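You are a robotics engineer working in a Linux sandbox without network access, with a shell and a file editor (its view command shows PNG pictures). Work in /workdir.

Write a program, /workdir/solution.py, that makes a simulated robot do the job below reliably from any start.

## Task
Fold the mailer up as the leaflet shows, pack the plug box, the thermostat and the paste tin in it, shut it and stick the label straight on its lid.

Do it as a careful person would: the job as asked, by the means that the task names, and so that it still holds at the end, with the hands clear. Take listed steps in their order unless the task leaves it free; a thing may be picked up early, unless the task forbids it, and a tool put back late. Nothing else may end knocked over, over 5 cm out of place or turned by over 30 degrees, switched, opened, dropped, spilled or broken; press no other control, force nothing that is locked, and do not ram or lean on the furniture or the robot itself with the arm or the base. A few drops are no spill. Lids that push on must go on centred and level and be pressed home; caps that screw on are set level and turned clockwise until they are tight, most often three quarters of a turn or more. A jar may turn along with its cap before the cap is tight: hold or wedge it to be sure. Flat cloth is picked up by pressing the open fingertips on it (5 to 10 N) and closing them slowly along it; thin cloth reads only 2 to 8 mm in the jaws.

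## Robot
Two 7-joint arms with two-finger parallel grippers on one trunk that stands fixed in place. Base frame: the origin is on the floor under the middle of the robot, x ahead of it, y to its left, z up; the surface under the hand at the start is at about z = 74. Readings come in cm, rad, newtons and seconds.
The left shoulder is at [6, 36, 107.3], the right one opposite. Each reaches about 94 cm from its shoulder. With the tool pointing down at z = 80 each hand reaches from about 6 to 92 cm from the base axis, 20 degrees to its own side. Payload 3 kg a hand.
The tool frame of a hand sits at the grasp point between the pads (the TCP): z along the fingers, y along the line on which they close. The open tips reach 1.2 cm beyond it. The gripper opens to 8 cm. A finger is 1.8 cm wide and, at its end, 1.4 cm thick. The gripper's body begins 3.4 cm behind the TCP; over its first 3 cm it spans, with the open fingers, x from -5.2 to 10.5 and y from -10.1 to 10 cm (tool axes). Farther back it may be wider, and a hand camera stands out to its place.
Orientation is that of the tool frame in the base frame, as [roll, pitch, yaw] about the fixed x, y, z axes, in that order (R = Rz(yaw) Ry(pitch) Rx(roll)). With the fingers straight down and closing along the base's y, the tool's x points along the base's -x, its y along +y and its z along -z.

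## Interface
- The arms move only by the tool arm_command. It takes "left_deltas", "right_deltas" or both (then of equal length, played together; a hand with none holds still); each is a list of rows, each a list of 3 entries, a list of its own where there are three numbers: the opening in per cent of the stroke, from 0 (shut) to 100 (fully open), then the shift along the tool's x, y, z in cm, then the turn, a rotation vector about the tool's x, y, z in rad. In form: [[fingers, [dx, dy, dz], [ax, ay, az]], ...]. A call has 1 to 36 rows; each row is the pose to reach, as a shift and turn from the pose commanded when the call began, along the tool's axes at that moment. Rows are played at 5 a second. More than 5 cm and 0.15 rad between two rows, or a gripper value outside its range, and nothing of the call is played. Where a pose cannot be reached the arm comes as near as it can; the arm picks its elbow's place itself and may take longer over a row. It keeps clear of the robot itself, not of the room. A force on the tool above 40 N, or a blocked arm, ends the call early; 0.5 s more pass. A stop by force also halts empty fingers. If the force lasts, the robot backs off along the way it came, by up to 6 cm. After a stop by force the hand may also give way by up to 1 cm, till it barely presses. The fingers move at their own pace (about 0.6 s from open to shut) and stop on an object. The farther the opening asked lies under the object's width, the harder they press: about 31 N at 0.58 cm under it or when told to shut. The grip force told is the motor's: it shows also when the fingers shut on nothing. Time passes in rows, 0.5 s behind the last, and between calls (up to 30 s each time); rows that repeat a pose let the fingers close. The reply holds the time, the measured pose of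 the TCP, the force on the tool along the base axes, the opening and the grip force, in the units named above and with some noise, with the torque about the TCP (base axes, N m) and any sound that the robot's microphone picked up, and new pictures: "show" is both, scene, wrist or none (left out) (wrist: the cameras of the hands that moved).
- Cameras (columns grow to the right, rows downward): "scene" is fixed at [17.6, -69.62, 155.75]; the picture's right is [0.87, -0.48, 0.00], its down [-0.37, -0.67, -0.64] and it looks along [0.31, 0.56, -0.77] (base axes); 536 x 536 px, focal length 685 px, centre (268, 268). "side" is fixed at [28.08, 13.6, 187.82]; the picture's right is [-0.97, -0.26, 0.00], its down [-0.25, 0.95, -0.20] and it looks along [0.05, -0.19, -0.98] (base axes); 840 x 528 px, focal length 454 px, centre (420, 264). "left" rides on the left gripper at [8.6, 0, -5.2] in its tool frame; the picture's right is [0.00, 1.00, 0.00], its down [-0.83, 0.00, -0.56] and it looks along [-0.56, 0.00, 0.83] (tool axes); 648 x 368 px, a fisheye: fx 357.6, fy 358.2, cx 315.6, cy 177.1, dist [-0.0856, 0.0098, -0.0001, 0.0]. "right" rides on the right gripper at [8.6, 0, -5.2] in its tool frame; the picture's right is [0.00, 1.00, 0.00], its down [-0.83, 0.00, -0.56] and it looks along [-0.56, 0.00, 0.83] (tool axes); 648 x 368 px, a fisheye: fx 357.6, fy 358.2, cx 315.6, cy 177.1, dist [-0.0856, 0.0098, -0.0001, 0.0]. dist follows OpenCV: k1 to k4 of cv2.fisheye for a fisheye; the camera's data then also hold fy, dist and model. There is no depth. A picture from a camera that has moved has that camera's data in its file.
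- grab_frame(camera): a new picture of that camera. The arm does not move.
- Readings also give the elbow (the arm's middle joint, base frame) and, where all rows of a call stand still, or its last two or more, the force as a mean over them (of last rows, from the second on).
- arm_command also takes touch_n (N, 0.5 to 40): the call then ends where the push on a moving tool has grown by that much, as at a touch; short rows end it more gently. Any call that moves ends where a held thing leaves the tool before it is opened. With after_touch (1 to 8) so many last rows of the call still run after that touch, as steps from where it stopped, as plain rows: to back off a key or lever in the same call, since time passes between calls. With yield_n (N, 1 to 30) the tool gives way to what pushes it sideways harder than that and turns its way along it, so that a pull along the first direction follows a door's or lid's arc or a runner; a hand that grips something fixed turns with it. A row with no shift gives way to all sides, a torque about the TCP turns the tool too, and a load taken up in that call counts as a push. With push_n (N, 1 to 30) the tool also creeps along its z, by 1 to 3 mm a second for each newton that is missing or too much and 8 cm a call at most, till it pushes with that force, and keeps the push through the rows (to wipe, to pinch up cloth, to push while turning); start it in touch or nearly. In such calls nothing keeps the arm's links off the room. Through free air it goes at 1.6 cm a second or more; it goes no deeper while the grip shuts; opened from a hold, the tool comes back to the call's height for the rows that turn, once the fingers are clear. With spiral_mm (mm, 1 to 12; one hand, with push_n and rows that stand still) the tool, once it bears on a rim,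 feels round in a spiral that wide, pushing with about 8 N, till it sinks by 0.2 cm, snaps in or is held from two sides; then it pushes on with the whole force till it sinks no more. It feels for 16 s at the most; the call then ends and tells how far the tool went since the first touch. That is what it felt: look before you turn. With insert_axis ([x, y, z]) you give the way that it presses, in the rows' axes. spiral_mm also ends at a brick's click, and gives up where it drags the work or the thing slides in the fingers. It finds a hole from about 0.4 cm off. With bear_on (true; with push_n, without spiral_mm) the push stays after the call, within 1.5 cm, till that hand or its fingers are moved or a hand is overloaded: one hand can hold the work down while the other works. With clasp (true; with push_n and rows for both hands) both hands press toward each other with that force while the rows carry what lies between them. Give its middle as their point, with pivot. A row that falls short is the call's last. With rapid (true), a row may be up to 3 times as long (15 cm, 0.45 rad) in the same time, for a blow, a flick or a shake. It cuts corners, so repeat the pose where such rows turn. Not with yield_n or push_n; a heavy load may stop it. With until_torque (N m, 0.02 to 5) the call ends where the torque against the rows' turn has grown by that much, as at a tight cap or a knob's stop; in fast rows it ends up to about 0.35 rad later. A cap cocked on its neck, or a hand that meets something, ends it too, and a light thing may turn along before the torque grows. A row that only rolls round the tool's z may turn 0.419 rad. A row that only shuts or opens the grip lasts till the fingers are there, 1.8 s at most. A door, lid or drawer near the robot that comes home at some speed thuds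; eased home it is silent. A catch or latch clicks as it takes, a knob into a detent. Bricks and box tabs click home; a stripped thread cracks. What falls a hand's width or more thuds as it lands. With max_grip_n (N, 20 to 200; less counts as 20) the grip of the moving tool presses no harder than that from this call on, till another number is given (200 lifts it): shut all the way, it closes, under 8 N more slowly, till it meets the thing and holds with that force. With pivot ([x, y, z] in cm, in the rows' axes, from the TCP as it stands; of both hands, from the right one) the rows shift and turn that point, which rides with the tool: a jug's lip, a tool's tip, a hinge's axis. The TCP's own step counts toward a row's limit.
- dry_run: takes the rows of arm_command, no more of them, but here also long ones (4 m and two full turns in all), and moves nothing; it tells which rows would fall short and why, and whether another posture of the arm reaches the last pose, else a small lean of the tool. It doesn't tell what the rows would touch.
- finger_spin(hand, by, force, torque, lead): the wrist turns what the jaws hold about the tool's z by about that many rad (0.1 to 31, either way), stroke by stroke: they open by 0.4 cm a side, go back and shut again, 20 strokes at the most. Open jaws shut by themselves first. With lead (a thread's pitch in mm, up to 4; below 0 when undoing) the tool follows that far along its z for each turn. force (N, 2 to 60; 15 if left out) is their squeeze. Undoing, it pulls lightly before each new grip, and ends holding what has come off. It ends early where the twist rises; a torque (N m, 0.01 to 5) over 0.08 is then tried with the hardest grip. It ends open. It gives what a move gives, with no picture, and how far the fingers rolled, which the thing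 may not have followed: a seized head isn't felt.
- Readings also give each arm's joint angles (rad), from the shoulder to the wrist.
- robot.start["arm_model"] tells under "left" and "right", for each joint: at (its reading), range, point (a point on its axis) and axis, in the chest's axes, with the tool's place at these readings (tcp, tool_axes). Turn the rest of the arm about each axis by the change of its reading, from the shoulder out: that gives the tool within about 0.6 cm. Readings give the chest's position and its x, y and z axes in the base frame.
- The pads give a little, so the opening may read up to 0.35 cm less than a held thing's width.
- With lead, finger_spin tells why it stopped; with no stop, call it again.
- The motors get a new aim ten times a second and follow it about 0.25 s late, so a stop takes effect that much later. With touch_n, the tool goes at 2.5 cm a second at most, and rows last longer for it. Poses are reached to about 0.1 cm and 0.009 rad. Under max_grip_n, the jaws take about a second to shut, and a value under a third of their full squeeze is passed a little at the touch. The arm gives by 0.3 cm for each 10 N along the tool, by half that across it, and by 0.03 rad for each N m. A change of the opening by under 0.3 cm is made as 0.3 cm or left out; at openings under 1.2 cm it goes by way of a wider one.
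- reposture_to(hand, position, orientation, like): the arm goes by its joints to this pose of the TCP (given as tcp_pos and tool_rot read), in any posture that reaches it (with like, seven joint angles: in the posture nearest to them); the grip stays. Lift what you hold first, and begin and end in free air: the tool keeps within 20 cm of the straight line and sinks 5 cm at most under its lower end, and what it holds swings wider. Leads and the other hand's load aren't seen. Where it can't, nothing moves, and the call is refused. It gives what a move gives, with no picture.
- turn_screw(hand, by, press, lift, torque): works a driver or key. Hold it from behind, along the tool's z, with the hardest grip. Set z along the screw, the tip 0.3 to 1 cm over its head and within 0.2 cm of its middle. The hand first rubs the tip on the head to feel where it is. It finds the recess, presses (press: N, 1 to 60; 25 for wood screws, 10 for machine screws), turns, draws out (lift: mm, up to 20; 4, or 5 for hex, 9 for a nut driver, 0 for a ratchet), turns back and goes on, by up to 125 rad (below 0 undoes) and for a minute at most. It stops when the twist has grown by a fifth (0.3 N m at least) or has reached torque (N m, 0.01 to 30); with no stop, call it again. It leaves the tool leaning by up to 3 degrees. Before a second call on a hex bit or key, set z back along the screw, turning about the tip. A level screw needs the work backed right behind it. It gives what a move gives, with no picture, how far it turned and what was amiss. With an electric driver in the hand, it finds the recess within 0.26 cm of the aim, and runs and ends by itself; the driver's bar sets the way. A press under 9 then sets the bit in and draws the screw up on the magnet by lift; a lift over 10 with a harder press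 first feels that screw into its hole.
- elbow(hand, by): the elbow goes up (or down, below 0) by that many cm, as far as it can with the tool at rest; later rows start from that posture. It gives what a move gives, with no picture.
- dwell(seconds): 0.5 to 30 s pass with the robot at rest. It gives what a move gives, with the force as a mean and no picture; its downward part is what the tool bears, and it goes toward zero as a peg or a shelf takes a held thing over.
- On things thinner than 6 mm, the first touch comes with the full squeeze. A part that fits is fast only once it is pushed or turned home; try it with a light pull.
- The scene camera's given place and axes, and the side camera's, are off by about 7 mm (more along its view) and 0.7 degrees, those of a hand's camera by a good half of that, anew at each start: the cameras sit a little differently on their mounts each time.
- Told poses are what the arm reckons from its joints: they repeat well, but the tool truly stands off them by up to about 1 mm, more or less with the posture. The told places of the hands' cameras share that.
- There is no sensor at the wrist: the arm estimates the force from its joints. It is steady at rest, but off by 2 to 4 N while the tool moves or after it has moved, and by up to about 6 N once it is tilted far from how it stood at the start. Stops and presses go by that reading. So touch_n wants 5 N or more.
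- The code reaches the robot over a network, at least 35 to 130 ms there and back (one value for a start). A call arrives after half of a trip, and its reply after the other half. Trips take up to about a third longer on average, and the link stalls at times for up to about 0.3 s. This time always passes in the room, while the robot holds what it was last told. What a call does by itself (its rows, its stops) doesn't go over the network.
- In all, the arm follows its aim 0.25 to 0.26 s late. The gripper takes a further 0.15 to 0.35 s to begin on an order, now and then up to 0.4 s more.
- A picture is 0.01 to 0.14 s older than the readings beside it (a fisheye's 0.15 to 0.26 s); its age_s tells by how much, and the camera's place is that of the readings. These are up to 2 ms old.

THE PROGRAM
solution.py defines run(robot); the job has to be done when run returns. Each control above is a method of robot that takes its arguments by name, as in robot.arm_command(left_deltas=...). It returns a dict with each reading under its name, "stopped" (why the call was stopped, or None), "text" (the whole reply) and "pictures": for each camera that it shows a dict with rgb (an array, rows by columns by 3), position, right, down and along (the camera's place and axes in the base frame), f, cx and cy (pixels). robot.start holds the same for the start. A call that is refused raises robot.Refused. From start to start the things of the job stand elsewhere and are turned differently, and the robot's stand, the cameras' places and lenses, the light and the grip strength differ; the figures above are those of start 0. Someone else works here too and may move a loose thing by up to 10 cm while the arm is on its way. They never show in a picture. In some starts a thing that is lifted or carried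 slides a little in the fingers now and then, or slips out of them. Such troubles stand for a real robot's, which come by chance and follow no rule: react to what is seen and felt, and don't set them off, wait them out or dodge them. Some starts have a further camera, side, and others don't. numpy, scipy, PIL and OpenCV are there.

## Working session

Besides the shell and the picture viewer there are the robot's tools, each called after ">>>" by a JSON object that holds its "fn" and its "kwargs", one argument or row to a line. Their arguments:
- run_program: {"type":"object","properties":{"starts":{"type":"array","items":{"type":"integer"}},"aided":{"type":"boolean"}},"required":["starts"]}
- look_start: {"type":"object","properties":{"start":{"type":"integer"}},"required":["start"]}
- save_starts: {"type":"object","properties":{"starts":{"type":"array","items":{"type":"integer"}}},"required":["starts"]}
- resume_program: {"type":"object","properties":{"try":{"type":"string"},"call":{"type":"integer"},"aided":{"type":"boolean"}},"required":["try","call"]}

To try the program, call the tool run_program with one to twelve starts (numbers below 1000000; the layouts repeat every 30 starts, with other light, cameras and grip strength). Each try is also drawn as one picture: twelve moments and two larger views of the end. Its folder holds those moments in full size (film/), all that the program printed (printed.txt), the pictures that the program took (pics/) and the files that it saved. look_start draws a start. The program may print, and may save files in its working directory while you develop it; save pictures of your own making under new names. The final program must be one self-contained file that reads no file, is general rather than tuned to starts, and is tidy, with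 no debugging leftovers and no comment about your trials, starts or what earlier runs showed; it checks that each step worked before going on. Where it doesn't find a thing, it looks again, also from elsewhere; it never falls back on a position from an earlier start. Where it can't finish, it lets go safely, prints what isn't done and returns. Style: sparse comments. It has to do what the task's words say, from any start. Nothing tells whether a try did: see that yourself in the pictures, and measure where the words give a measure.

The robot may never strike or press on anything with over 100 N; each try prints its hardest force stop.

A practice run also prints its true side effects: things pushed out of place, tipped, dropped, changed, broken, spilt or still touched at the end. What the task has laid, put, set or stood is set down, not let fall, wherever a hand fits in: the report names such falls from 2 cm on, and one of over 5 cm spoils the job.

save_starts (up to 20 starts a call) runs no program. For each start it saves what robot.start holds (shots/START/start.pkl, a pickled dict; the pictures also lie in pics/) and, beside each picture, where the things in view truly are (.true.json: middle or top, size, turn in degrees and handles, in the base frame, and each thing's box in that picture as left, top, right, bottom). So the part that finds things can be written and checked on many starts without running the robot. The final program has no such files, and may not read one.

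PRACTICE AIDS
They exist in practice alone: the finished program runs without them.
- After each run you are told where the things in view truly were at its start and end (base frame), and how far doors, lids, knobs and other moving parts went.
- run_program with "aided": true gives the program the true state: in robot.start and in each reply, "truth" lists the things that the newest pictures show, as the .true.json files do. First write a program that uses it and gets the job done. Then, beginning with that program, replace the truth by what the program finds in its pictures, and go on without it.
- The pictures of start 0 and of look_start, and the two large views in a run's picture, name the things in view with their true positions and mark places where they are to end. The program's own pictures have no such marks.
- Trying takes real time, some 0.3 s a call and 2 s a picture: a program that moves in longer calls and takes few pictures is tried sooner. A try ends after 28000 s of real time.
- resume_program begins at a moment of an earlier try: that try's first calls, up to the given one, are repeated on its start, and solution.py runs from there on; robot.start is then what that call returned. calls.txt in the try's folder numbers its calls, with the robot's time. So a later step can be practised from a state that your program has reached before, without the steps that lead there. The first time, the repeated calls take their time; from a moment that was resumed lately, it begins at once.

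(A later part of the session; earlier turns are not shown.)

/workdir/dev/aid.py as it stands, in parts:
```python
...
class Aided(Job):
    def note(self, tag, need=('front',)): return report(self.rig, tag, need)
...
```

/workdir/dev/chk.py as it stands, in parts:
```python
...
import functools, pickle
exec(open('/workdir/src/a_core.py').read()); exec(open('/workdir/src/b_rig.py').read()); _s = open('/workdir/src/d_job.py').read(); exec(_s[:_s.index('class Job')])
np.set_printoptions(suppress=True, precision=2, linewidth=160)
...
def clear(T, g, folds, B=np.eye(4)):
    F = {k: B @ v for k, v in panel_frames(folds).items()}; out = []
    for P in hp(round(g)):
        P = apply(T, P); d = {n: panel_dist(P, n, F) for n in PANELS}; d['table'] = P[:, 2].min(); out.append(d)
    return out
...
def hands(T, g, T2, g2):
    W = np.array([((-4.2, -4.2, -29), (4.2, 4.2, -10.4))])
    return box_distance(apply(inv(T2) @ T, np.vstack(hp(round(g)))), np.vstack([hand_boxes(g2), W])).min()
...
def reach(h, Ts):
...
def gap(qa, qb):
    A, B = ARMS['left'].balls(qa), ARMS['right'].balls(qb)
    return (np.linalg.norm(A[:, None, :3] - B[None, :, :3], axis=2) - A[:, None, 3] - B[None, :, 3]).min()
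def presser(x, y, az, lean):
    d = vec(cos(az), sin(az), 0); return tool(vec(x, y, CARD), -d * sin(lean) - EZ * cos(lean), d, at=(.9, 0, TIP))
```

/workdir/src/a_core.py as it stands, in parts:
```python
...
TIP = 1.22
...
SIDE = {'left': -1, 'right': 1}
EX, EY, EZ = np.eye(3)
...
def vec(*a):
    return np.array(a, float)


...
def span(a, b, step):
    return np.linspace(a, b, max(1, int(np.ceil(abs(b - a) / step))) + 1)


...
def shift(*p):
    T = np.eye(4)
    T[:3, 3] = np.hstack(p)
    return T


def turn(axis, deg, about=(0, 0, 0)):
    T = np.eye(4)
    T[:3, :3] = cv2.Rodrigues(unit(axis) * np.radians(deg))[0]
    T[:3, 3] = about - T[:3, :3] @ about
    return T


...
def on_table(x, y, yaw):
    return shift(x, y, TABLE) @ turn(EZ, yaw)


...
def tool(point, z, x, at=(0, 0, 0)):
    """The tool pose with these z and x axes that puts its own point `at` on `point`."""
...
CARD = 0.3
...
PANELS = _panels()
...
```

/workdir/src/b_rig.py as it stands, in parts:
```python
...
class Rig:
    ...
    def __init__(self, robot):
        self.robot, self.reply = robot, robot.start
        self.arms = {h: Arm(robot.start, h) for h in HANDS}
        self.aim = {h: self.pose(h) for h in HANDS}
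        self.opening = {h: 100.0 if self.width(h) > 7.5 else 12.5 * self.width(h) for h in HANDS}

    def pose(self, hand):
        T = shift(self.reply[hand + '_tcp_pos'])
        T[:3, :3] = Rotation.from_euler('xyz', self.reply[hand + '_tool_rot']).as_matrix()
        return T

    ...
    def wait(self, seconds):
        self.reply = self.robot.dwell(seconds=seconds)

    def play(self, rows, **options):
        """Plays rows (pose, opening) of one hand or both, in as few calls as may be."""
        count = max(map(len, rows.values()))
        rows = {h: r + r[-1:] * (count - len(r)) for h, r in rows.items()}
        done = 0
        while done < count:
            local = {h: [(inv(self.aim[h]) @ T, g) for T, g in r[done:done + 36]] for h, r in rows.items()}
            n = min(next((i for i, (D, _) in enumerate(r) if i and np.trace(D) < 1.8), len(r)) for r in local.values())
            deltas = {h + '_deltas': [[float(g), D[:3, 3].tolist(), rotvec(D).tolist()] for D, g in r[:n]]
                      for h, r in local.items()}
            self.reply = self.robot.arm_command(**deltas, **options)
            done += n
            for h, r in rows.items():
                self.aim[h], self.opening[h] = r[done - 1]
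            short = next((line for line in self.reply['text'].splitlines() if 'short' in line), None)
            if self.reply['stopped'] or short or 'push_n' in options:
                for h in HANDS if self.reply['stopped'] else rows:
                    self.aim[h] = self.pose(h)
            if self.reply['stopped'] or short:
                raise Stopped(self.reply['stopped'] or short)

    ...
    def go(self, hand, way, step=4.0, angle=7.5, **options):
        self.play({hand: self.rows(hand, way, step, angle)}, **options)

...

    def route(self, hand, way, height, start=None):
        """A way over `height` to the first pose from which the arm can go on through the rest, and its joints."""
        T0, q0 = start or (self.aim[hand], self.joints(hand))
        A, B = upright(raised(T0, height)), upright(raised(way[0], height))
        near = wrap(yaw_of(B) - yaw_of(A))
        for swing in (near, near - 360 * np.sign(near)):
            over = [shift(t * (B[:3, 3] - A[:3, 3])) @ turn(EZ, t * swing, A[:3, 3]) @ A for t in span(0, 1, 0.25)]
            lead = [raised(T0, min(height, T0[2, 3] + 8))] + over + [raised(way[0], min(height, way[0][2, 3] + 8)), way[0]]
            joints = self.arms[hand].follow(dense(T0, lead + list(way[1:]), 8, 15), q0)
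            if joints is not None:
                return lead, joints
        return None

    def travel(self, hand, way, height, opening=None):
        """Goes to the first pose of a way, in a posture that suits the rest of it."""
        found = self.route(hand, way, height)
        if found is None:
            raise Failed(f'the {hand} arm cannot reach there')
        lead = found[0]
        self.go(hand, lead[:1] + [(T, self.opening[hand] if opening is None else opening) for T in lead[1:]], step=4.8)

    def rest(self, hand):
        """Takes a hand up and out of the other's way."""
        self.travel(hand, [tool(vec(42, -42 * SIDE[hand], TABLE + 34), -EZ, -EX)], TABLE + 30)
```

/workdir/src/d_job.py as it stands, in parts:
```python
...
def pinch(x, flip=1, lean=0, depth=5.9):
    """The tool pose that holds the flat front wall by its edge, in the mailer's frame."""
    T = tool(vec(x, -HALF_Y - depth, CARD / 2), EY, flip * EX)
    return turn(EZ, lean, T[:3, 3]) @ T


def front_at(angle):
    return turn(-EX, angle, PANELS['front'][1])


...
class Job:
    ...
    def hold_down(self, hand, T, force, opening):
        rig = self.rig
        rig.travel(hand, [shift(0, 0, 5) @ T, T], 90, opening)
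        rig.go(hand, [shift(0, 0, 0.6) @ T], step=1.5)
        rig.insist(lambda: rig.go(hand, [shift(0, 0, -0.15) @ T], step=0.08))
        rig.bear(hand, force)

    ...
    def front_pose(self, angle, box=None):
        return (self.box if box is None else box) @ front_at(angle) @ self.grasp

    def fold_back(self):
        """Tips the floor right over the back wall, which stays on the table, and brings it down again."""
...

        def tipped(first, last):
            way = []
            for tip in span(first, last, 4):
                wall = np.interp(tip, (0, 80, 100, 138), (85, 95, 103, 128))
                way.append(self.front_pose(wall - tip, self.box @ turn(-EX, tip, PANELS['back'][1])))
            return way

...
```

View /workdir/pics/layouts.png

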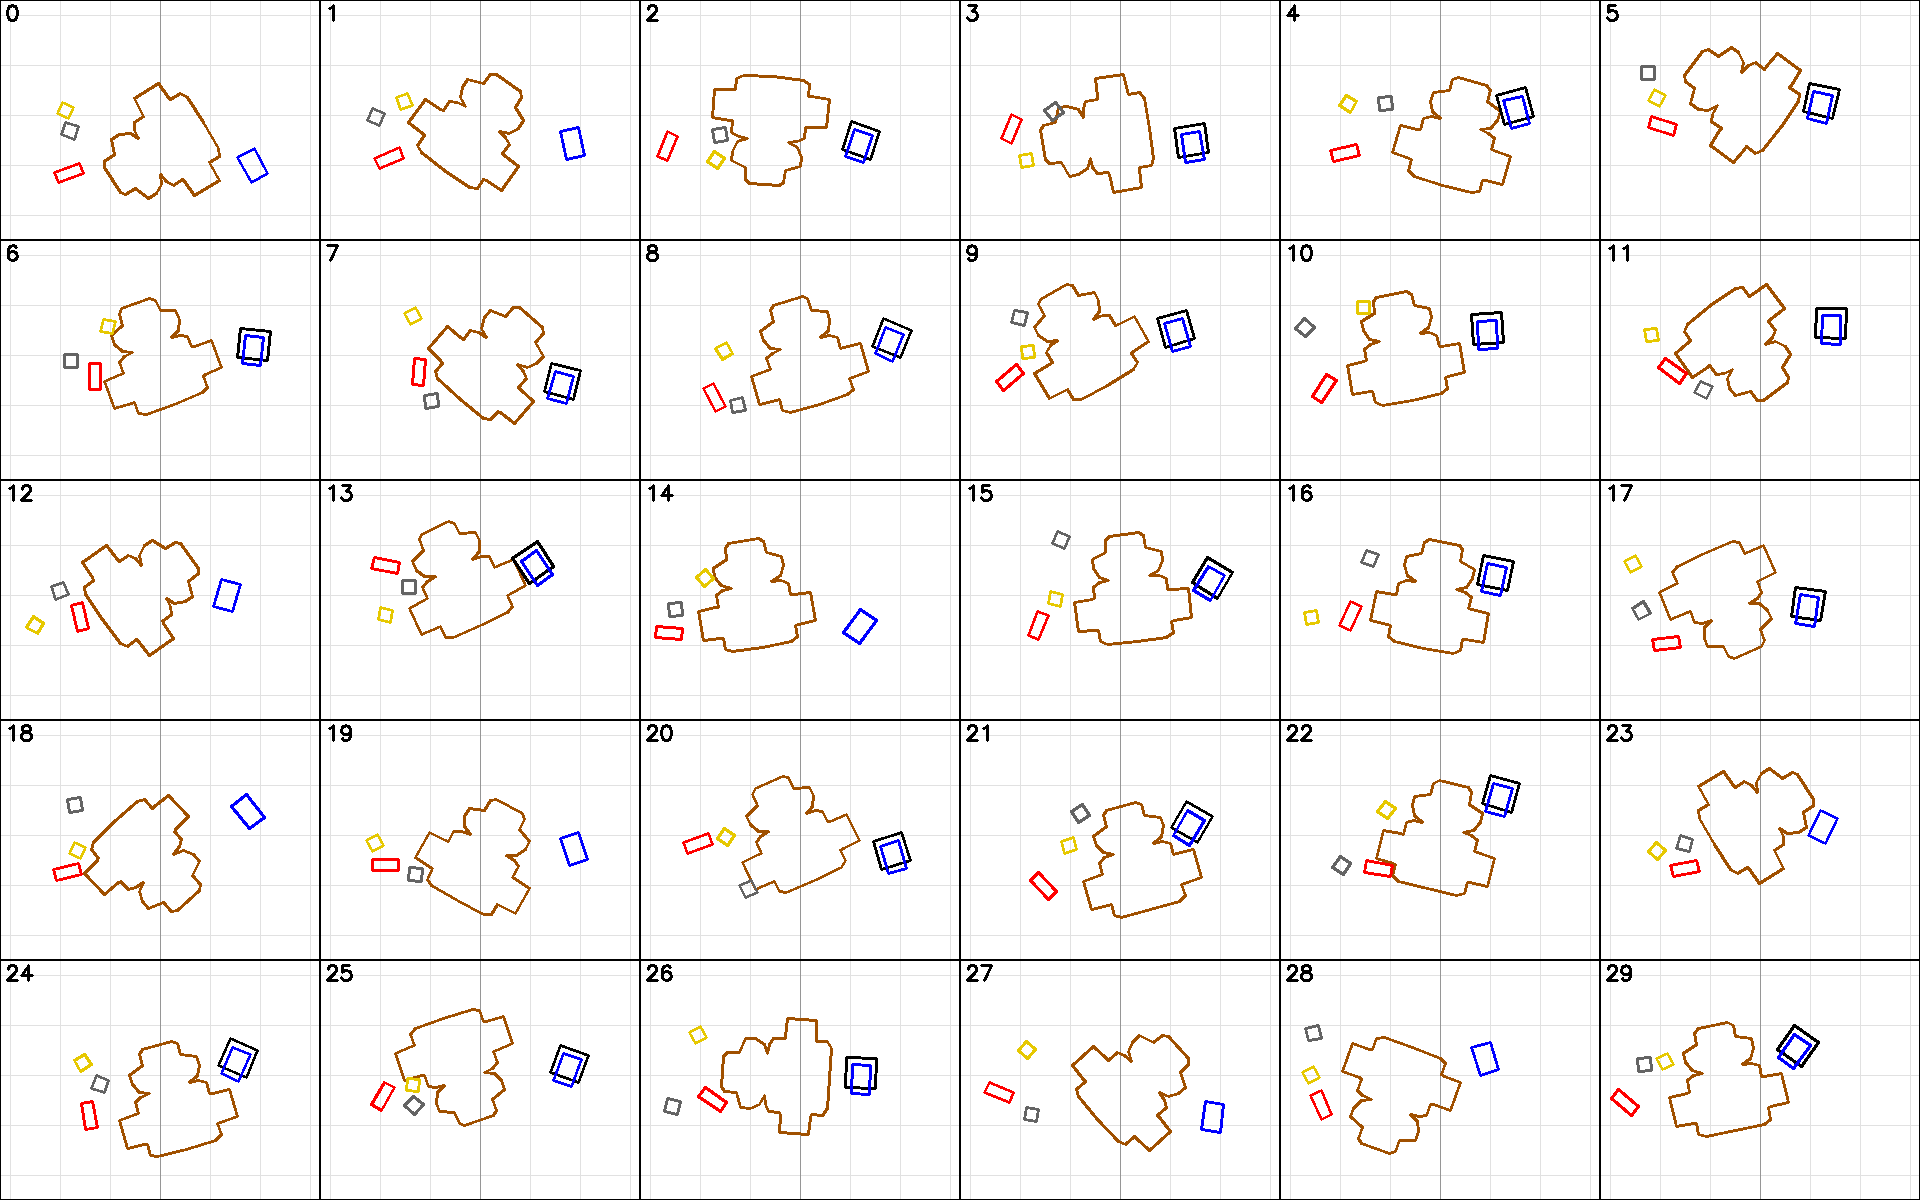

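View /workdir/runs/040_start15/film.png

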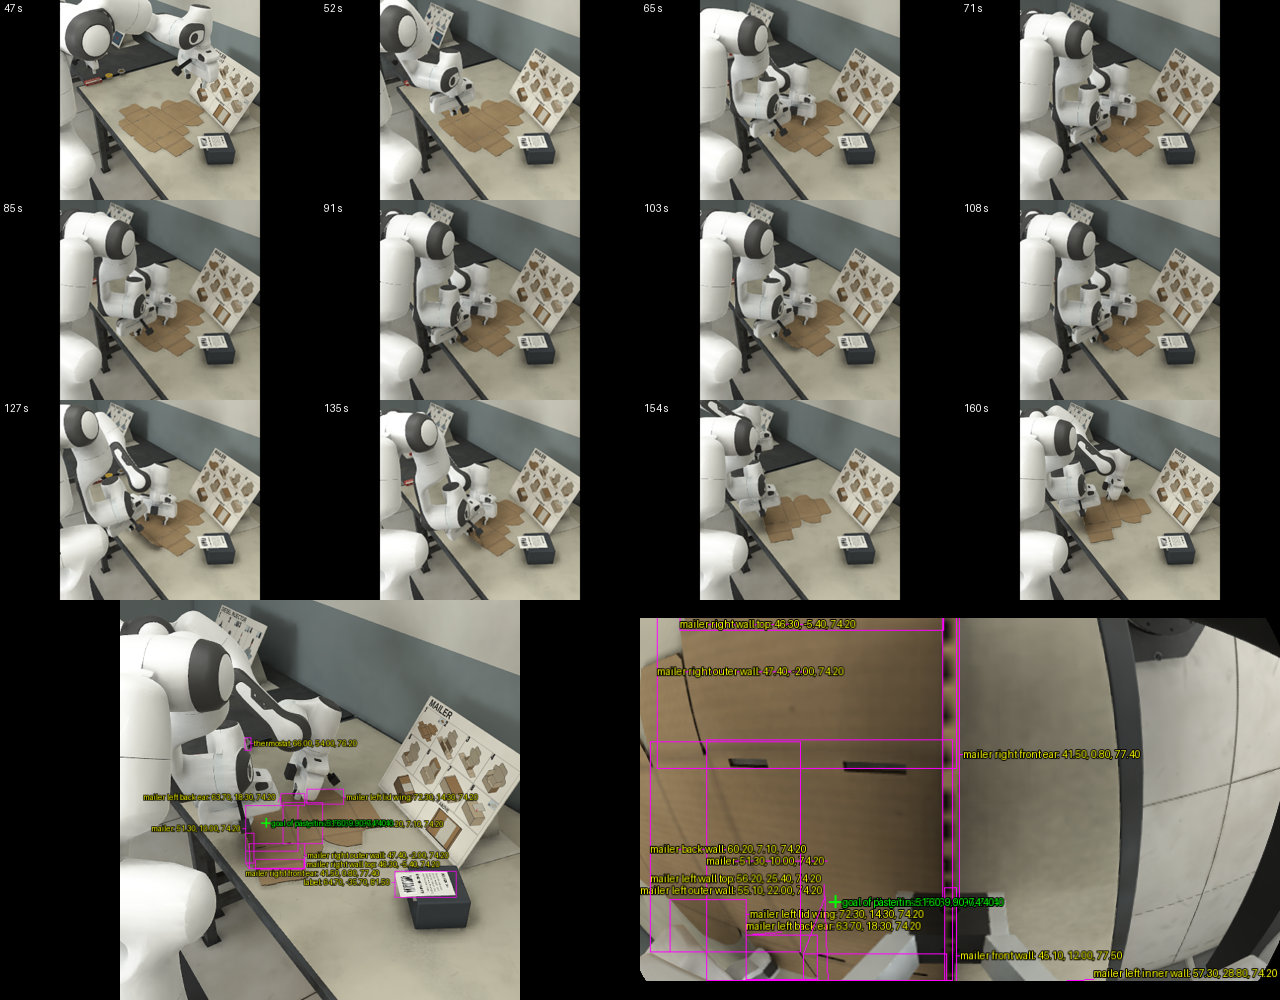

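```bash
cd /workdir && tail -12 runs/040_start15/calls.txt | cut -c1-150; for r in runs/00[1-9]*; do echo $r; head -c 500 $r/printed.txt; done | head -70
```

```text
63 136.3 s arm_command
64 136.4 s grab_frame
65 137.4 s arm_command
66 141.6 s arm_command
67 144.0 s arm_command
68 145.6 s arm_command
69 149.3 s arm_command
70 149.4 s grab_frame
71 153.8 s arm_command
72 157.0 s arm_command
73 159.0 s arm_command
74 160.4 s arm_command
runs/003_start0
[{'name': 'mailer', 'centre': [50.2, -6.7, 74.1], 'size': [18.6, 12.3, 0.3], 'yaw': 32.0, 'tilt': 0, 'foot_top_z': [74.0, 74.3]}, {'name': 'plug box', 'centre': [36.8, 36.4, 74.9], 'size': [10.5, 4.5, 1.8], 'yaw': -70.0, 'tilt': 0, 'foot_top_z': [74.0, 75.8]}, {'name': 'mailer inside', 'top': [50.0, -6.3, 74.3], 'size': [14.2, 9.6], 'yaw': 32.0}, {'name': 'thermostat', 'centre': [53.7, 36.0, 76.2], 'size': [5.2, 5.2, 4.4], 'yaw': 71.0, 'tilt': 0, 'foot_top_z': [74.0, 78.3]}, {'name': 'paste tin'runs/004_start0
right [70, 0, 108] None err [-0.03  0.03 -0.01] 0.002
right [75, 10, 106] None err [-5.   -9.98  0.21] 0.177
right [78, -6, 106] None err [ -6.06 -10.15   0.44] 0.178
right [76, -6, 93] None err [ -8.51 -10.55   1.14] 0.172
right [73, 12, 93] None err [ -7.38 -10.43   0.71] 0.172
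right [45, -20, 110] None err [-6.91 -7.74  7.35] 0.177
right [39, -37, 99] None err [-9.63 -7.7   9.28] 0.175
right [25, -43, 93] None err [-9.14 -7.04 10.83] 0.213
right [45, -20, 110] None err [-6.06 -7.97  6.69] 0.2runs/005_start0
right [53, 3, 119] None err [ 0.03  0.01 -0.03] 0.004
resync right clock: 16.0
left_tcp_pos: [54.6, -0.54, 94.11]
left_tool_rot: [-1.578, 0.03, -3.129]
left_wrist_force: [0.7, 4.0, 2.0]
left_torque: [-0.04, -0.03, 0.26]
left_grip_width: 1.01
left_grasp_force: 0.0
left_joint angles: [0.264, 0.464, 0.086, 2.178, 1.864, 1.367, -1.138]
left_elbow: [26.61, 29.72, 131.9]
right [55, 0, 110] stopped in row 16 (left hand): the force on the tool passed its limit at 40 N (the readings are from after the struns/006_start15
resync right clock: 5.0
left_tcp_pos: [49.99, 30.01, 104.96]
left_tool_rot: [3.142, 0.0, -3.141]
left_wrist_force: [-0.8, -0.4, -1.5]
left_torque: [-0.02, -0.01, 0.04]
left_grip_width: 8.0
left_grasp_force: 0.1
left_joint angles: [0.072, -0.286, 0.061, 2.44, 0.021, 0.988, 0.119]
left_elbow: [4.98, 35.6, 139.9]
r
table right pos [39.59, -11.04, 75.24] F [-0.2, 0.7, 1.4] w 0.0 stopped in row 6 (right hand): the force on the tool passed its limit at 40 N (the readings are from after the stop); the runs/007_start15
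hold left pos [61.96, 1.61, 75.74] F [-4.7, 0.6, 10.2] w 0.0 
right pos [40.8, -10.23, 75.31] F [-0.8, 0.8, 1.3] w 0.0 
-13.8 right pos [41.33, -10.24, 75.38] F [-1.8, 0.1, 0.7] w 0.0  [-4.2, 0.1, 9.8]
-13.6 right pos [41.46, -10.21, 75.4] F [-1.8, 0.3, 0.6] w 0.0  [-4.6, 0.2, 10.2]
-13.5 right pos [41.62, -10.14, 75.36] F [-2.3, 0.3, 0.2] w 0.0  [-4.3, 0.5, 10.1]
-13.4 right pos [41.67, -10.19, 75.37] F [-2.6, 0.4, -0.3] w 0.0  [-4.2, 0.3, 9.9]
-13.3 right pos [41.69, -10.23, 75.34] F [-3.8, -0runs/008_start15
hold left pos [61.97, 1.61, 75.74] F [-6.8, 1.7, 14.7] w 0.0 
--- x 0 0.6 [54.60003039 -4.25372507 74.        ]
-0.2 r [  4.53 -13.8    1.29] F [-0.7 -2.   0.9] l [-4.98  8.06  1.73] F [-0.9 -4.4 14. ]
0.3 r [  4.56 -13.39   1.23] F [-0.8 -5.3  1.1] l [-4.98  8.11  1.73] F [-0.5 -3.2 12.9]
0.6 r [  4.58 -13.14   1.23] F [ 2.2 -8.1  2.8] l [-5.03  8.22  1.76] F [ 0.   0.1 10.9]
3 r [  4.55 -13.13   1.43] F [ 2.  -6.8  1.3] l [-5.03  8.22  1.76] F [-0.4 -0.6 11.6]
   FW -0.1 [54.9, -4.3, 74.2]
12 runs/009_start15
hold l [-4.95  2.99  1.75] F [-3.4 -7.8 17.7]
10 r [  6.59 -13.7    2.32] F [ 1.1 -4.5 -1.5] l [-4.89  3.12  1.75] F [-1.2 -4.2 15.7] FW 8.5 [54.8, -4.3, 74.1] 0
20 r [  6.51 -13.3    3.39] F [-0.4 -2.6 -0.2] l [-4.89  3.14  1.75] F [-0.9 -4.1 15.5] FW -0.0 [54.8, -4.3, 74.1] 0
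30 r [  6.48 -12.85   4.38] F [-0.8 -2.4 -0.2] l [-4.89  3.14  1.75] F [-0.7 -3.9 15.2] FW -0.0 [54.8, -4.3, 74.1] 0
44 r [  6.45 -11.94   5.49] F [-1.  -2.3 -0.8] l [-4.89  3.14  1.75] F [-0.6 -4.1 15.7] FW 0.0 [54.8, -4
```

```bash
cd /workdir && python - <<'E'
import re
p='src/b_rig.py'; s=open(p).read()
s=s.replace("""        self.opening = {h: 100.0""","""        self.strained = set()
        self.opening = {h: 100.0""")
s=s.replace("""            if self.reply['stopped'] or short or 'push_n' in options:
""","""            if 'push_n' in options:
                self.strained |= set(rows)
            if self.reply['stopped'] or short or 'push_n' in options:
""")
s=s.replace("""    def route(self, hand""","""    def relax(self, hand):
        \"\"\"Lifts a hand that has pressed: only in free air does its reading tell where the robot is aiming it.\"\"\"
        if hand in self.strained:
            self.go(hand, [shift(0, 0, 3) @ self.aim[hand]], step=1)
            self.aim[hand] = self.pose(hand)
            self.strained.remove(hand)

    def route(self, hand""")
s=s.replace("""        found = self.route(hand, way, height)
""","""        self.relax(hand)
        found = self.route(hand, way, height)
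""")
open(p,'w').write(s)
E
cat > dev/g3.py <<'E'

def run(robot):
    J = Aided(robot); rig = J.rig; J.regain('right')
    J.fold_back()
E
./mk g3; cat runs/040_start15/calls.txt | sed -n 68,72p
```

```text
68 145.6 s arm_command
69 149.3 s arm_command
70 149.4 s grab_frame
71 153.8 s arm_command
72 157.0 s arm_command
```

>>> {"fn": "resume_program", "kwargs": {
  "try": "040_start15",
  "call": 70,
  "aided": true
}}

```text
start 15: the program ran to its end; ended at 206 s after 29 calls; force stops 0; side effects: order box front is still touched; picture: runs/041_start15/film.png
truly, at the start (base frame, cm): mailer middle [54.0, -5.3, 74.1], turned -83.0 degrees; plug box middle [47.8, 32.7, 74.9], turned -22.0 degrees; mailer inside top [54.4, -5.3, 74.3], turned -83.0 degrees; thermostat middle [82.0, 23.6, 76.2], turned 160.0 degrees; paste tin middle [58.5, 25.8, 75.2], turned 167.0 degrees; label middle [64.7, -35.7, 81.5], turned -121.0 degrees; label feeder middle [66.9, -37.0, 77.7], turned -121.0 degrees; mailer left inner wall middle [51.6, 14.3, 74.1], turned to 0.0 degrees (shut 90.0, open 0.0); mailer right inner wall middle [56.4, -24.9, 74.1], turned to 0.0 degrees (shut 90.0, open 0.0); mailer right wall top middle [56.0, -21.4, 74.1], turned to 0.0 degrees (shut 90.0, open 0.0); mailer right outer wall middle [55.5, -17.8, 74.1], turned to 0.0 degrees (shut 90.0, open 0.0); mailer right back ear middle [64.6, -15.9, 74.1], turned to 0.0 degrees (shut 90.0, open 0.0); mailer left wall top middle [52.1, 10.8, 74.1], turned to 0.0 degrees (shut 90.0, open 0.0); mailer left outer wall middle [52.5, 7.2, 74.1], turned to 0.0 degrees (shut 90.0, open 0.0); mailer right front ear middle [46.2, -18.1, 74.1], turned to -0.0 degrees (shut 90.0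, open 0.0); mailer right lid wing middle [73.9, -13.6, 74.1], turned to 0.0 degrees (shut 90.0, open 0.0)
truly, at the end (base frame, cm): mailer middle [51.7, 9.6, 74.2], turned -108.0 degrees; plug box middle [46.0, 54.0, 74.9], turned 0.0 degrees; mailer inside top [52.1, 9.5, 74.4], turned -108.0 degrees; thermostat middle [66.0, 54.0, 76.2], turned 160.0 degrees; paste tin middle [57.0, 54.0, 75.2], turned 167.0 degrees; label middle [64.7, -35.7, 81.5], turned -121.0 degrees; mailer right front ear middle [41.7, 0.5, 77.4], turned to -0.0 degrees (shut 90.0, open 0.0); mailer front wall middle [45.3, 11.7, 77.5], turned to 79.1 degrees (shut 90.0, open 0.0); mailer right outer wall middle [47.8, -2.4, 74.3], turned to 0.7 degrees (shut 90.0, open 0.0); mailer right wall top middle [46.7, -5.8, 74.3], turned to -0.0 degrees (shut 90.0, open 0.0); mailer right inner wall middle [45.6, -9.1, 74.3], turned to -0.0 degrees (shut 90.0, open 0.0); mailer right back ear middle [56.4, -4.3, 75.9], turned to 0.2 degrees (shut 90.0, open 0.0); mailer back wall middle [60.1, 6.9, 75.9], turned to 33.8 degrees (shut 90.0, open 0.0); mailer left front ear middle [49.0, 22.9, 77.4], turned to 0.0 degrees (shut 90.0, open 0.0); mailer left outer wall middle [55.6, 21.6, 74.2], turned to 0.3 degrees (shut 90.0, open 0.0); mailer right lid wing middle [64.1, -5.6, 81.2], turned to 0.2 degrees (shut 90.0, open 0.0)
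truly, parts that move: mailer left inner wall turns from 90 (shut) to 0 (open) degrees: 0 at the start, 0 to 0 on the way, -0 at the end; mailer right inner wall turns from 90 (shut) to 0 (open) degrees: 0 at the start, 0 to 0 on the way, -0 at the end; mailer right wall top turns from 90 (shut) to 0 (open) degrees: 0 at the start, 0 to 0 on the way, -0 at the end; mailer right outer wall turns from 90 (shut) to 0 (open) degrees: 0 at the start, 0 to 1.3 on the way, 0.7 at the end; mailer right back ear turns from 90 (shut) to 0 (open) degrees: 0 at the start, 0 to 0.3 on the way, 0.2 at the end; mailer left wall top turns from 90 (shut) to 0 (open) degrees: 0 at the start, 0 to 0 on the way, -0 at the end; mailer left outer wall turns from 90 (shut) to 0 (open) degrees: 0 at the start, -0.7 to 0.3 on the way, 0.3 at the end; mailer right front ear turns from 90 (shut) to 0 (open) degrees: -0 at the start, -0 to -0 on the way, -0 at the end
resume: box [51.2 10. ] -108.1 z0.05 t1 |front=83 | r [ 6.48 -6.67  5.97] F[ 0 -2  4] w0.28
held: box [51.3 10. ] -108.1 z0.05 t1 |front=83 back=1 | l [-11.95  11.27   1.7 ] F[ 1 -8 15] w0.00 | r [ 6.52 -6.76  5.99] F[-2 -1  2] w0.28
30: box [52.2  9.5] -107.0 z3.95 t24 |front=66 back=12 LBE=-2 | l [-11.97  10.65   1.8 ] F[ 0 -2 15] w0.00 | r [ 6.21 -5.64 12.08] F[-3 -2 -1] w0.29
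60: box [54.2  8.7] -105.8 z6.15 t52 |front=44 back=42 lid=10 | l [-11.96   8.77   1.78] F[ 1 -1 14] w0.00 | r [ 6.14 -3.22 16.57] F[ 1 -7  2] w0.34
98: box [57.8  7.6] -105.0 z6.45 t90 |front=20 back=87 lid=3 | l [-11.95   5.18   1.7 ] F[ 2 -2 15] w0.00 | r [ 6.29  1.79 17.99] F[-5 -5  2] w0.47
alone: box [60.8  6.5] -106.5 z6.75 t66 |front=38 back=60 | r [ 6.16 -1.13 17.9 ] F[ 1 -2  1] w0.34
120: box [64.   5.6] -105.5 z5.75 t69 |front=58 back=69 | r [ 6.25  1.18 16.09] F[-1 -6  8] w0.55
138: box [64.9  5.2] -106.3 z5.95 t76 |front=88 back=76 | r [ 6.31  3.84 13.74] F[-8 -6 22] w1.37
70: box [56.6  7.3] -109.4 z6.55 t49 |front=46 back=44 | r [ 5.71 -3.28 17.45] F[-1 -1  3] w0.30
0: box [51.7  9.6] -108.1 z0.05 t1 |front=79 back=34 | r [ 6.28 -7.16  5.99] F[ 1 -1  2] w0.47
```

```bash
cd /workdir && cat > dev/s3.py <<'E'
exec(open('/workdir/dev/chk.py').read())
def state(tip, wall):
    B = turn(-EX, tip, PANELS['back'][1]); return B, {'front': wall - tip, 'back': tip}, B @ front_at(wall - tip) @ pinch(6.5, 1)
W = lambda t: np.interp(t, (0, 70, 100, 138), (85, 95, 103, 130))
for x, y, lean in ((-12, 21, 0), (-12, 21, 10), (-12, 21, 20), (-12, 18, 20)):
    P = presser(x, y, 90, lean) if lean else tool(vec(x, y, CARD), -EZ, EY, at=(0, 0, TIP))
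    for t in (110, 120, 130, 138):
        B, f, G = state(t, W(t)); fc, bc = clear(P, 0, f, B); bc = {k: v for k, v in bc.items()}
        k = min(bc, key=bc.get); print(x, y, lean, t, k, round(bc[k], 1), 'hands', round(hands(P, 0, G, 3), 1))
    out = []
    for yaw in (-90, -105, -120):
        for yy in (0, 10, 20):
            best = 0
            for xx in range(40, 62, 2):
                C = on_table(xx, yy, yaw); a = reach('left', [C @ P]); b = reach('right', [C @ state(t, W(t))[2] for t in range(0, 139, 23)])
                if a is not None and b is not None: best = (xx, round(min(gap(a[0], q) for q in b[::3])))
            out.append((yaw, yy, best))
    print(out)
E
time python dev/s3.py
```

```text
-12 21 0 110 left front ear 3.8 hands 8.1
-12 21 0 120 left front ear 1.1 hands 6.9
-12 21 0 130 left front ear -0.0 hands 6.2
-12 21 0 138 left front ear -0.1 hands 5.1
[(-90, 0, (46, 9)), (-90, 10, (42, 8)), (-90, 20, 0), (-105, 0, (52, 7)), (-105, 10, (48, 7)), (-105, 20, (44, 5)), (-120, 0, (52, 3)), (-120, 10, (56, 2)), (-120, 20, (52, 2))]
-12 21 10 110 table 3.8 hands 8.1
-12 21 10 120 left front ear 2.9 hands 7.0
-12 21 10 130 left front ear 0.4 hands 6.1
-12 21 10 138 left front ear -0.1 hands 5.3
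[(-90, 0, (46, 7)), (-90, 10, (42, 6)), (-90, 20, 0), (-105, 0, (52, 5)), (-105, 10, (48, 5)), (-105, 20, (44, 4)), (-120, 0, (48, 4)), (-120, 10, (54, 1)), (-120, 20, (52, 1))]
-12 21 20 110 table 1.9 hands 7.9
-12 21 20 120 table 1.9 hands 7.1
-12 21 20 130 table 1.9 hands 5.9
-12 21 20 138 left front ear 0.2 hands 5.1
[(-90, 0, (46, 6)), (-90, 10, (42, 5)), (-90, 20, 0), (-105, 0, (48, 5)), (-105, 10, (48, 5)), (-105, 20, (44, 3)), (-120, 0, (44, 4)), (-120, 10, (50, 1)), (-120, 20, (52, -1))]
-12 18 20 110 table 1.9 hands 8.5
-12 18 20 120 table 1.9 hands 7.6
-12 18 20 130 left front ear -0.1 hands 6.9
-12 18 20 138 front -0.1 hands 5.9
[(-90, 0, (46, 6)), (-90, 10, (42, 5)), (-90, 20, 0), (-105, 0, (52, 5)), (-105, 10, (48, 5)), (-105, 20, (44, 4)), (-120, 0, (48, 3)), (-120, 10, (52, 2)), (-120, 20, (52, 1))]
real	0m34.133s
user	0m34.078s
sys	0m0.086s
```

```bash
cd /workdir && python - <<'E'
p='src/d_job.py'; s=open(p).read()
i=s.index("        def tipped(first, last):")
s=s[:i]+'''        def tipped(first, last, down):
            way = []
            for tip in span(first, last, 4):
                wall = np.interp(tip, (0, 70, 100, 140), (85, 95, 103, 131))
                floor = shift(0, 0, -down * np.interp(tip, (60, 100), (0, 1))) @ self.box @ turn(-EX, tip, PANELS['back'][1])
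                way.append(self.front_pose(wall - tip, floor))
            return way

        P = self.box @ tool(vec(11.8 * SIDE[other], 21, CARD), -EZ, EY, at=(0, 0, TIP))
        self.hold_down(other, P, 15, 0)
        self.note('held', ['back'])
        for a, b in ((0, 30), (30, 60), (60, 90), (90, 105), (105, 120)):
            rig.go(hand, tipped(a, b, 0.3))
            self.note(b, ['back', 'front'])
        rig.go(other, [shift(0, 0, 1.5) @ P, shift(9 * SIDE[other] * self.box[:3, 0] + 3 * EZ) @ P], step=2)
        rig.rest(other)
        self.note('alone', ['back', 'front'])
        for a, b in ((120, 130), (130, 140)):
            rig.go(hand, tipped(a, b, 0.3))
            self.note(b, ['back', 'front'])
        rig.wait(6)
        for a, b in ((140, 110), (110, 70), (70, 0)):
            rig.go(hand, tipped(a, b, -0.5 if b else 0))
            self.note(b, ['back', 'front'])
'''
open(p,'w').write(s)
E
./mk g3
```

```text
(no output)
```

>>> {"fn": "resume_program", "kwargs": {
  "try": "040_start15",
  "call": 70,
  "aided": true
}}

```text
start 15: the program crashed; ended at 193 s after 29 calls; force stops 0; side effects: order box front is still touched; picture: runs/042_start15/film.png
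truly, at the start (base frame, cm): mailer middle [54.0, -5.3, 74.1], turned -83.0 degrees; plug box middle [47.8, 32.7, 74.9], turned -22.0 degrees; mailer inside top [54.4, -5.3, 74.3], turned -83.0 degrees; thermostat middle [82.0, 23.6, 76.2], turned 160.0 degrees; paste tin middle [58.5, 25.8, 75.2], turned 167.0 degrees; label middle [64.7, -35.7, 81.5], turned -121.0 degrees; label feeder middle [66.9, -37.0, 77.7], turned -121.0 degrees; mailer left inner wall middle [51.6, 14.3, 74.1], turned to 0.0 degrees (shut 90.0, open 0.0); mailer right inner wall middle [56.4, -24.9, 74.1], turned to 0.0 degrees (shut 90.0, open 0.0); mailer right wall top middle [56.0, -21.4, 74.1], turned to 0.0 degrees (shut 90.0, open 0.0); mailer right outer wall middle [55.5, -17.8, 74.1], turned to 0.0 degrees (shut 90.0, open 0.0); mailer right back ear middle [64.6, -15.9, 74.1], turned to 0.0 degrees (shut 90.0, open 0.0); mailer left wall top middle [52.1, 10.8, 74.1], turned to 0.0 degrees (shut 90.0, open 0.0); mailer left outer wall middle [52.5, 7.2, 74.1], turned to 0.0 degrees (shut 90.0, open 0.0); mailer right front ear middle [46.2, -18.1, 74.1], turned to -0.0 degrees (shut 90.0, open 0.0); mailer right lid wing middle [73.9, -13.6, 74.1], turned to 0.0 degrees (shut 90.0, open 0.0)
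truly, at the end (base frame, cm): mailer middle [60.8, 6.5, 78.6], turned -107.0 degrees; plug box middle [46.0, 54.0, 74.9], turned 0.0 degrees; mailer inside top [60.7, 6.6, 78.3], turned -107.0 degrees; thermostat middle [66.0, 54.0, 76.2], turned 160.0 degrees; paste tin middle [57.0, 54.0, 75.2], turned 167.0 degrees; label middle [64.7, -35.7, 81.5], turned -121.0 degrees; mailer right front ear middle [63.7, -6.7, 85.1], turned to -0.0 degrees (shut 90.0, open 0.0); mailer front wall middle [67.3, 4.5, 85.2], turned to 6.1 degrees (shut 90.0, open 0.0); mailer right lid wing middle [65.7, -6.1, 74.4], turned to 0.3 degrees (shut 90.0, open 0.0); mailer right outer wall middle [57.1, -5.5, 78.7], turned to -0.3 degrees (shut 90.0, open 0.0); mailer lid middle [68.7, 4.1, 74.4], turned to 2.9 degrees (shut 90.0, open 0.0); mailer right wall top middle [56.0, -8.9, 78.7], turned to -0.0 degrees (shut 90.0, open 0.0); mailer tuck flap middle [77.2, 1.5, 74.8], turned to 0.1 degrees (shut 90.0, open 0.0); mailer right back ear middle [56.3, -4.4, 74.2], turned to 0.2 degrees (shut 90.0, open 0.0); mailer back wall middle [59.9, 6.8, 74.2], turned to 133.2 degrees (shut 90.0, open 0.0); mailer right inner wall middle [55.0, -12.3, 78.7], turned to -0.0 degrees (shut 90.0, open 0.0)
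truly, parts that move: mailer left inner wall turns from 90 (shut) to 0 (open) degrees: 0 at the start, 0 to 0 on the way, -0 at the end; mailer right inner wall turns from 90 (shut) to 0 (open) degrees: 0 at the start, 0 to 0 on the way, -0 at the end; mailer right wall top turns from 90 (shut) to 0 (open) degrees: 0 at the start, 0 to 0 on the way, -0 at the end; mailer right outer wall turns from 90 (shut) to 0 (open) degrees: 0 at the start, -0.3 to 0.2 on the way, -0.3 at the end; mailer right back ear turns from 90 (shut) to 0 (open) degrees: 0 at the start, 0 to 0.3 on the way, 0.2 at the end; mailer left wall top turns from 90 (shut) to 0 (open) degrees: 0 at the start, 0 to 0 on the way, -0 at the end; mailer left outer wall turns from 90 (shut) to 0 (open) degrees: 0 at the start, -0.1 to 1.5 on the way, -0.1 at the end; mailer right front ear turns from 90 (shut) to 0 (open) degrees: -0 at the start, -0 to -0 on the way, -0 at the end
resume: box [51.2 10. ] -108.1 z0.05 t1 |front=83 | r [ 6.48 -6.67  5.97] F[ 0 -2  4] w0.28
held: box [51.3 10. ] -108.1 z0.05 t1 |front=83 back=1 | l [-11.74  20.97   1.51] F[ 1 -8 14] w0.00 | r [ 6.52 -6.76  5.99] F[-1  0  2] w0.28
30: box [52.   9.6] -107.6 z3.85 t23 |front=69 back=10 lid=12 | l [-11.72  20.4    1.49] F[ 2 -2 14] w0.00 | r [ 6.31 -5.38 12.09] F[ 0 -3  1] w0.42
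60: box [53.7  8.9] -107.0 z6.65 t46 |front=63 back=28 lid=18 | l [-11.74  18.74   1.47] F[ 0 -2 14] w0.00 | r [ 6.21 -2.42 16.77] F[ 2 -7  2] w0.65
90: box [56.5  7.8] -106.4 z6.45 t77 |front=38 back=75 lid=2 LBE=2 LW=2 | l [-11.9   15.94   1.48] F[-3 -2 12] w0.00 | r [ 6.15  1.02 17.96] F[  4 -18   8] w0.61
105: box [57.7  6.7] -99.9 z6.65 t75 |front=62 back=72 lid=2 LBE=3 LW=3 | l [-11.39  16.09   1.49] F[-6 -1 16] w0.00 | r [ 6.04  2.58 17.11] F[  9 -17   1] w1.16
120: box [59.9  6.3] -100.5 z6.05 t100 |front=36 back=100 | l [-11.39  13.69   1.46] F[-5  4 16] w0.00 | r [ 6.5   5.14 16.29] F[ 4 -2 14] w0.84
alone: box [59.9  6.4] -100.9 z6.05 t101 |front=34 back=101 lid=2 | r [ 6.5   5.22 16.26] F[ 3  0 14] w0.82
130: box [60.6  6.6] -106.4 z5.05 t126 |front=8 back=125 lid=2 | r [ 6.4   7.51 14.39] F[0 0 9] w0.55
Traceback (most recent call last):
  File "solution.py", line 628, in run
    J.fold_back()
    ~~~~~~~~~~~^^
  File "solution.py", line 562, in fold_back
    rig.go(hand, tipped(a, b, 0.3))
    ~~~~~~^^^^^^^^^^^^^^^^^^^^^^^^^
  File "solution.py", line 334, in go
    self.play({hand: self.rows(hand, way, step, angle)}, **options)
    ~~~~~~~~~^^^^^^^^^^^^^^^^^^^^^^^^^^^^^^^^^^^^^^^^^^^^^^^^^^^^^^
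  File "solution.py", line 621, in _logged
    q0 = {h: self.joints(h) for h in rows}; T0 = dict(self.aim); _play(self, rows, **o)
                                                                 ~~~~~^^^^^^^^^^^^^^^^^
  File "solution.py", line 321, in play
    raise Stopped(self.reply['stopped'] or short)
<run_path>.Stopped: right hand out of reach, approached as far as the arm can: row 4 (row 4: the arm is stretched; short by 1.0 cm and 0.035 rad)
```

View /workdir/runs/042_start15/film.png

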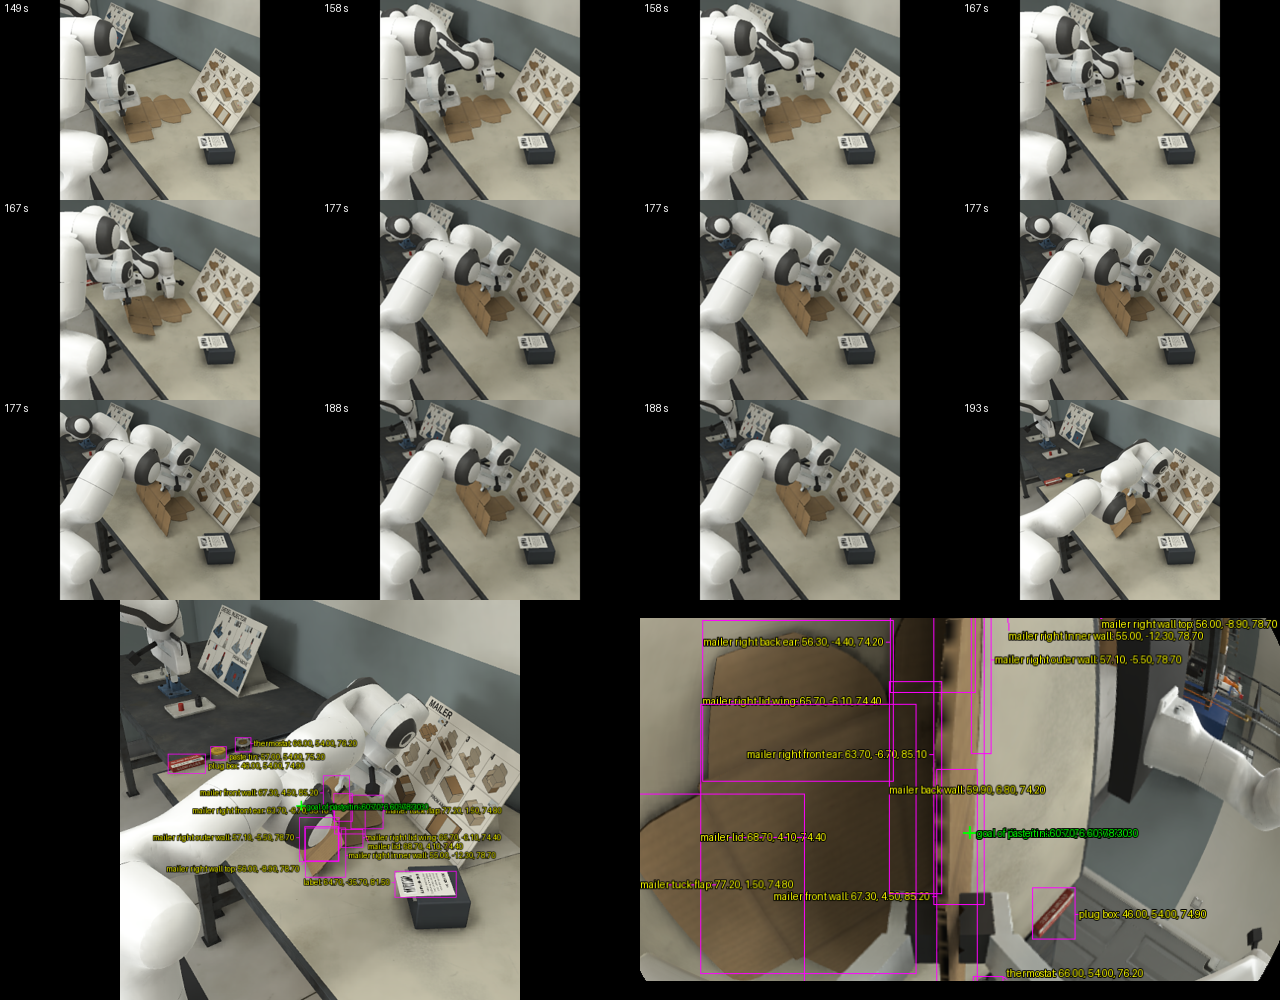

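```bash
cd /workdir
tail -3 runs/042_start15/calls.txt
cat > dev/g4.py <<'E'

def run(robot):
    J = Aided(robot); rig = J.rig; hand = J.holder = 'right'; J.grasp = pinch(6.5, 1); J.box = on_table(51.3, 10, -108)
    def tipped(first, last, down):
        way = []
        for tip in span(first, last, 4):
            wall = np.interp(tip, (0, 70, 100, 140), (88, 95, 103, 131))
            floor = shift(0, 0, -down) @ J.box @ turn(-EX, tip, PANELS['back'][1])
            way.append(J.front_pose(wall - tip, floor))
        return way
    rig.go(hand, [shift(0, 0, -.9) @ rig.aim[hand]], step=.3); J.note('down', ['back', 'front'])
    rig.wait(6)
    for a, b in ((130, 110), (110, 70), (70, 0)):
        rig.go(hand, tipped(a, b, -0.5 if b else 0)); J.note(b, ['back', 'front'])
    rig.wait(5); J.note('5s', ['back', 'front'])
E
./mk g4
```

```text
97 190.7 s arm_command
98 190.8 s grab_frame
99 192.7 s arm_command
```

>>> {"fn": "resume_program", "kwargs": {
  "try": "042_start15",
  "call": 99,
  "aided": true
}}

```text
start 15: the program crashed; ended at 203 s after 4 calls; force stops 0; side effects: order box front is still touched; picture: runs/043_start15/film.png
truly, at the start (base frame, cm): mailer middle [54.0, -5.3, 74.1], turned -83.0 degrees; plug box middle [47.8, 32.7, 74.9], turned -22.0 degrees; mailer inside top [54.4, -5.3, 74.3], turned -83.0 degrees; thermostat middle [82.0, 23.6, 76.2], turned 160.0 degrees; paste tin middle [58.5, 25.8, 75.2], turned 167.0 degrees; label middle [64.7, -35.7, 81.5], turned -121.0 degrees; label feeder middle [66.9, -37.0, 77.7], turned -121.0 degrees; mailer left inner wall middle [51.6, 14.3, 74.1], turned to 0.0 degrees (shut 90.0, open 0.0); mailer right inner wall middle [56.4, -24.9, 74.1], turned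 to 0.0 degrees (shut 90.0, open 0.0); mailer right wall top middle [56.0, -21.4, 74.1], turned to 0.0 degrees (shut 90.0, open 0.0); mailer right outer wall middle [55.5, -17.8, 74.1], turned to 0.0 degrees (shut 90.0, open 0.0); mailer right back ear middle [64.6, -15.9, 74.1], turned to 0.0 degrees (shut 90.0, open 0.0); mailer left wall top middle [52.1, 10.8, 74.1], turned to 0.0 degrees (shut 90.0, open 0.0); mailer left outer wall middle [52.5, 7.2, 74.1], turned to 0.0 degrees (shut 90.0, open 0.0); mailer right front ear middle [46.2, -18.1, 74.1], turned to -0.0 degrees (shut 90.0, open 0.0); mailer right lid wing middle [73.9, -13.6, 74.1], turned to 0.0 degrees (shut 90.0, open 0.0)
truly, at the end (base frame, cm): mailer middle [60.6, 6.8, 80.8], turned -106.0 degrees; plug box middle [46.0, 54.0, 74.9], turned 0.0 degrees; mailer inside top [60.7, 6.8, 80.4], turned -106.0 degrees; thermostat middle [66.0, 54.0, 76.2], turned 160.0 degrees; paste tin middle [57.0, 54.0, 75.2], turned 167.0 degrees; label middle [64.7, -35.7, 81.5], turned -121.0 degrees; mailer right front ear middle [59.0, -5.0, 89.8], turned to -0.0 degrees (shut 90.0, open 0.0); mailer front wall middle [62.3, 6.3, 89.9], turned to 20.3 degrees (shut 90.0, open 0.0); mailer right outer wall middle [57.1, -5.3, 80.8], turned to -0.3 degrees (shut 90.0, open 0.0); mailer right wall top middle [56.0, -8.7, 80.8], turned to -0.0 degrees (shut 90.0, open 0.0); mailer right inner wall middle [55.0, -12.1, 80.8], turned to -0.0 degrees (shut 90.0, open 0.0); mailer right back ear middle [59.8, -5.2, 74.4], turned to -0.3 degrees (shut 90.0, open 0.0); mailer back wall middle [63.2, 6.0, 74.4], turned to 89.7 degrees (shut 90.0, open 0.0); mailer left front ear middle [65.5, 17.6, 89.8], turned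 to -0.6 degrees (shut 90.0, open 0.0); mailer right lid wing middle [69.2, -6.8, 74.2], turned to 0.2 degrees (shut 90.0, open 0.0); mailer lid middle [72.1, 3.5, 74.1], turned to 4.7 degrees (shut 90.0, open 0.0)
truly, parts that move: mailer left inner wall turns from 90 (shut) to 0 (open) degrees: 0 at the start, 0 to 0 on the way, -0 at the end; mailer right inner wall turns from 90 (shut) to 0 (open) degrees: 0 at the start, 0 to 0 on the way, -0 at the end; mailer right wall top turns from 90 (shut) to 0 (open) degrees: 0 at the start, 0 to 0 on the way, -0 at the end; mailer right outer wall turns from 90 (shut) to 0 (open) degrees: 0 at the start, -0.3 to 0.2 on the way, -0.3 at the end; mailer right back ear turns from 90 (shut) to 0 (open) degrees: 0 at the start, -0.3 to 0.3 on the way, -0.3 at the end; mailer left wall top turns from 90 (shut) to 0 (open) degrees: 0 at the start, 0 to 0 on the way, -0 at the end; mailer left outer wall turns from 90 (shut) to 0 (open) degrees: 0 at the start, 0 to 1.5 on the way, 0.2 at the end; mailer right front ear turns from 90 (shut) to 0 (open) degrees: -0 at the start, -0 to -0 on the way, -0 at the end
down: box [60.8  6.6] -107.2 z4.55 t137 |front=9 back=134 lid=5 | r [ 6.49  8.53 11.75] F[ 0 -2  4] w0.73
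Traceback (most recent call last):
  File "solution.py", line 638, in run
    rig.go(hand, tipped(a, b, -0.5 if b else 0)); J.note(b, ['back', 'front'])
    ~~~~~~^^^^^^^^^^^^^^^^^^^^^^^^^^^^^^^^^^^^^^
  File "solution.py", line 334, in go
    self.play({hand: self.rows(hand, way, step, angle)}, **options)
    ~~~~~~~~~^^^^^^^^^^^^^^^^^^^^^^^^^^^^^^^^^^^^^^^^^^^^^^^^^^^^^^
  File "solution.py", line 621, in _logged
    q0 = {h: self.joints(h) for h in rows}; T0 = dict(self.aim); _play(self, rows, **o)
                                                                 ~~~~~^^^^^^^^^^^^^^^^^
  File "solution.py", line 321, in play
    raise Stopped(self.reply['stopped'] or short)
<run_path>.Stopped: stopped in row 6 (right hand): the held thing left the tool; the commanded pose is now the measured one
```

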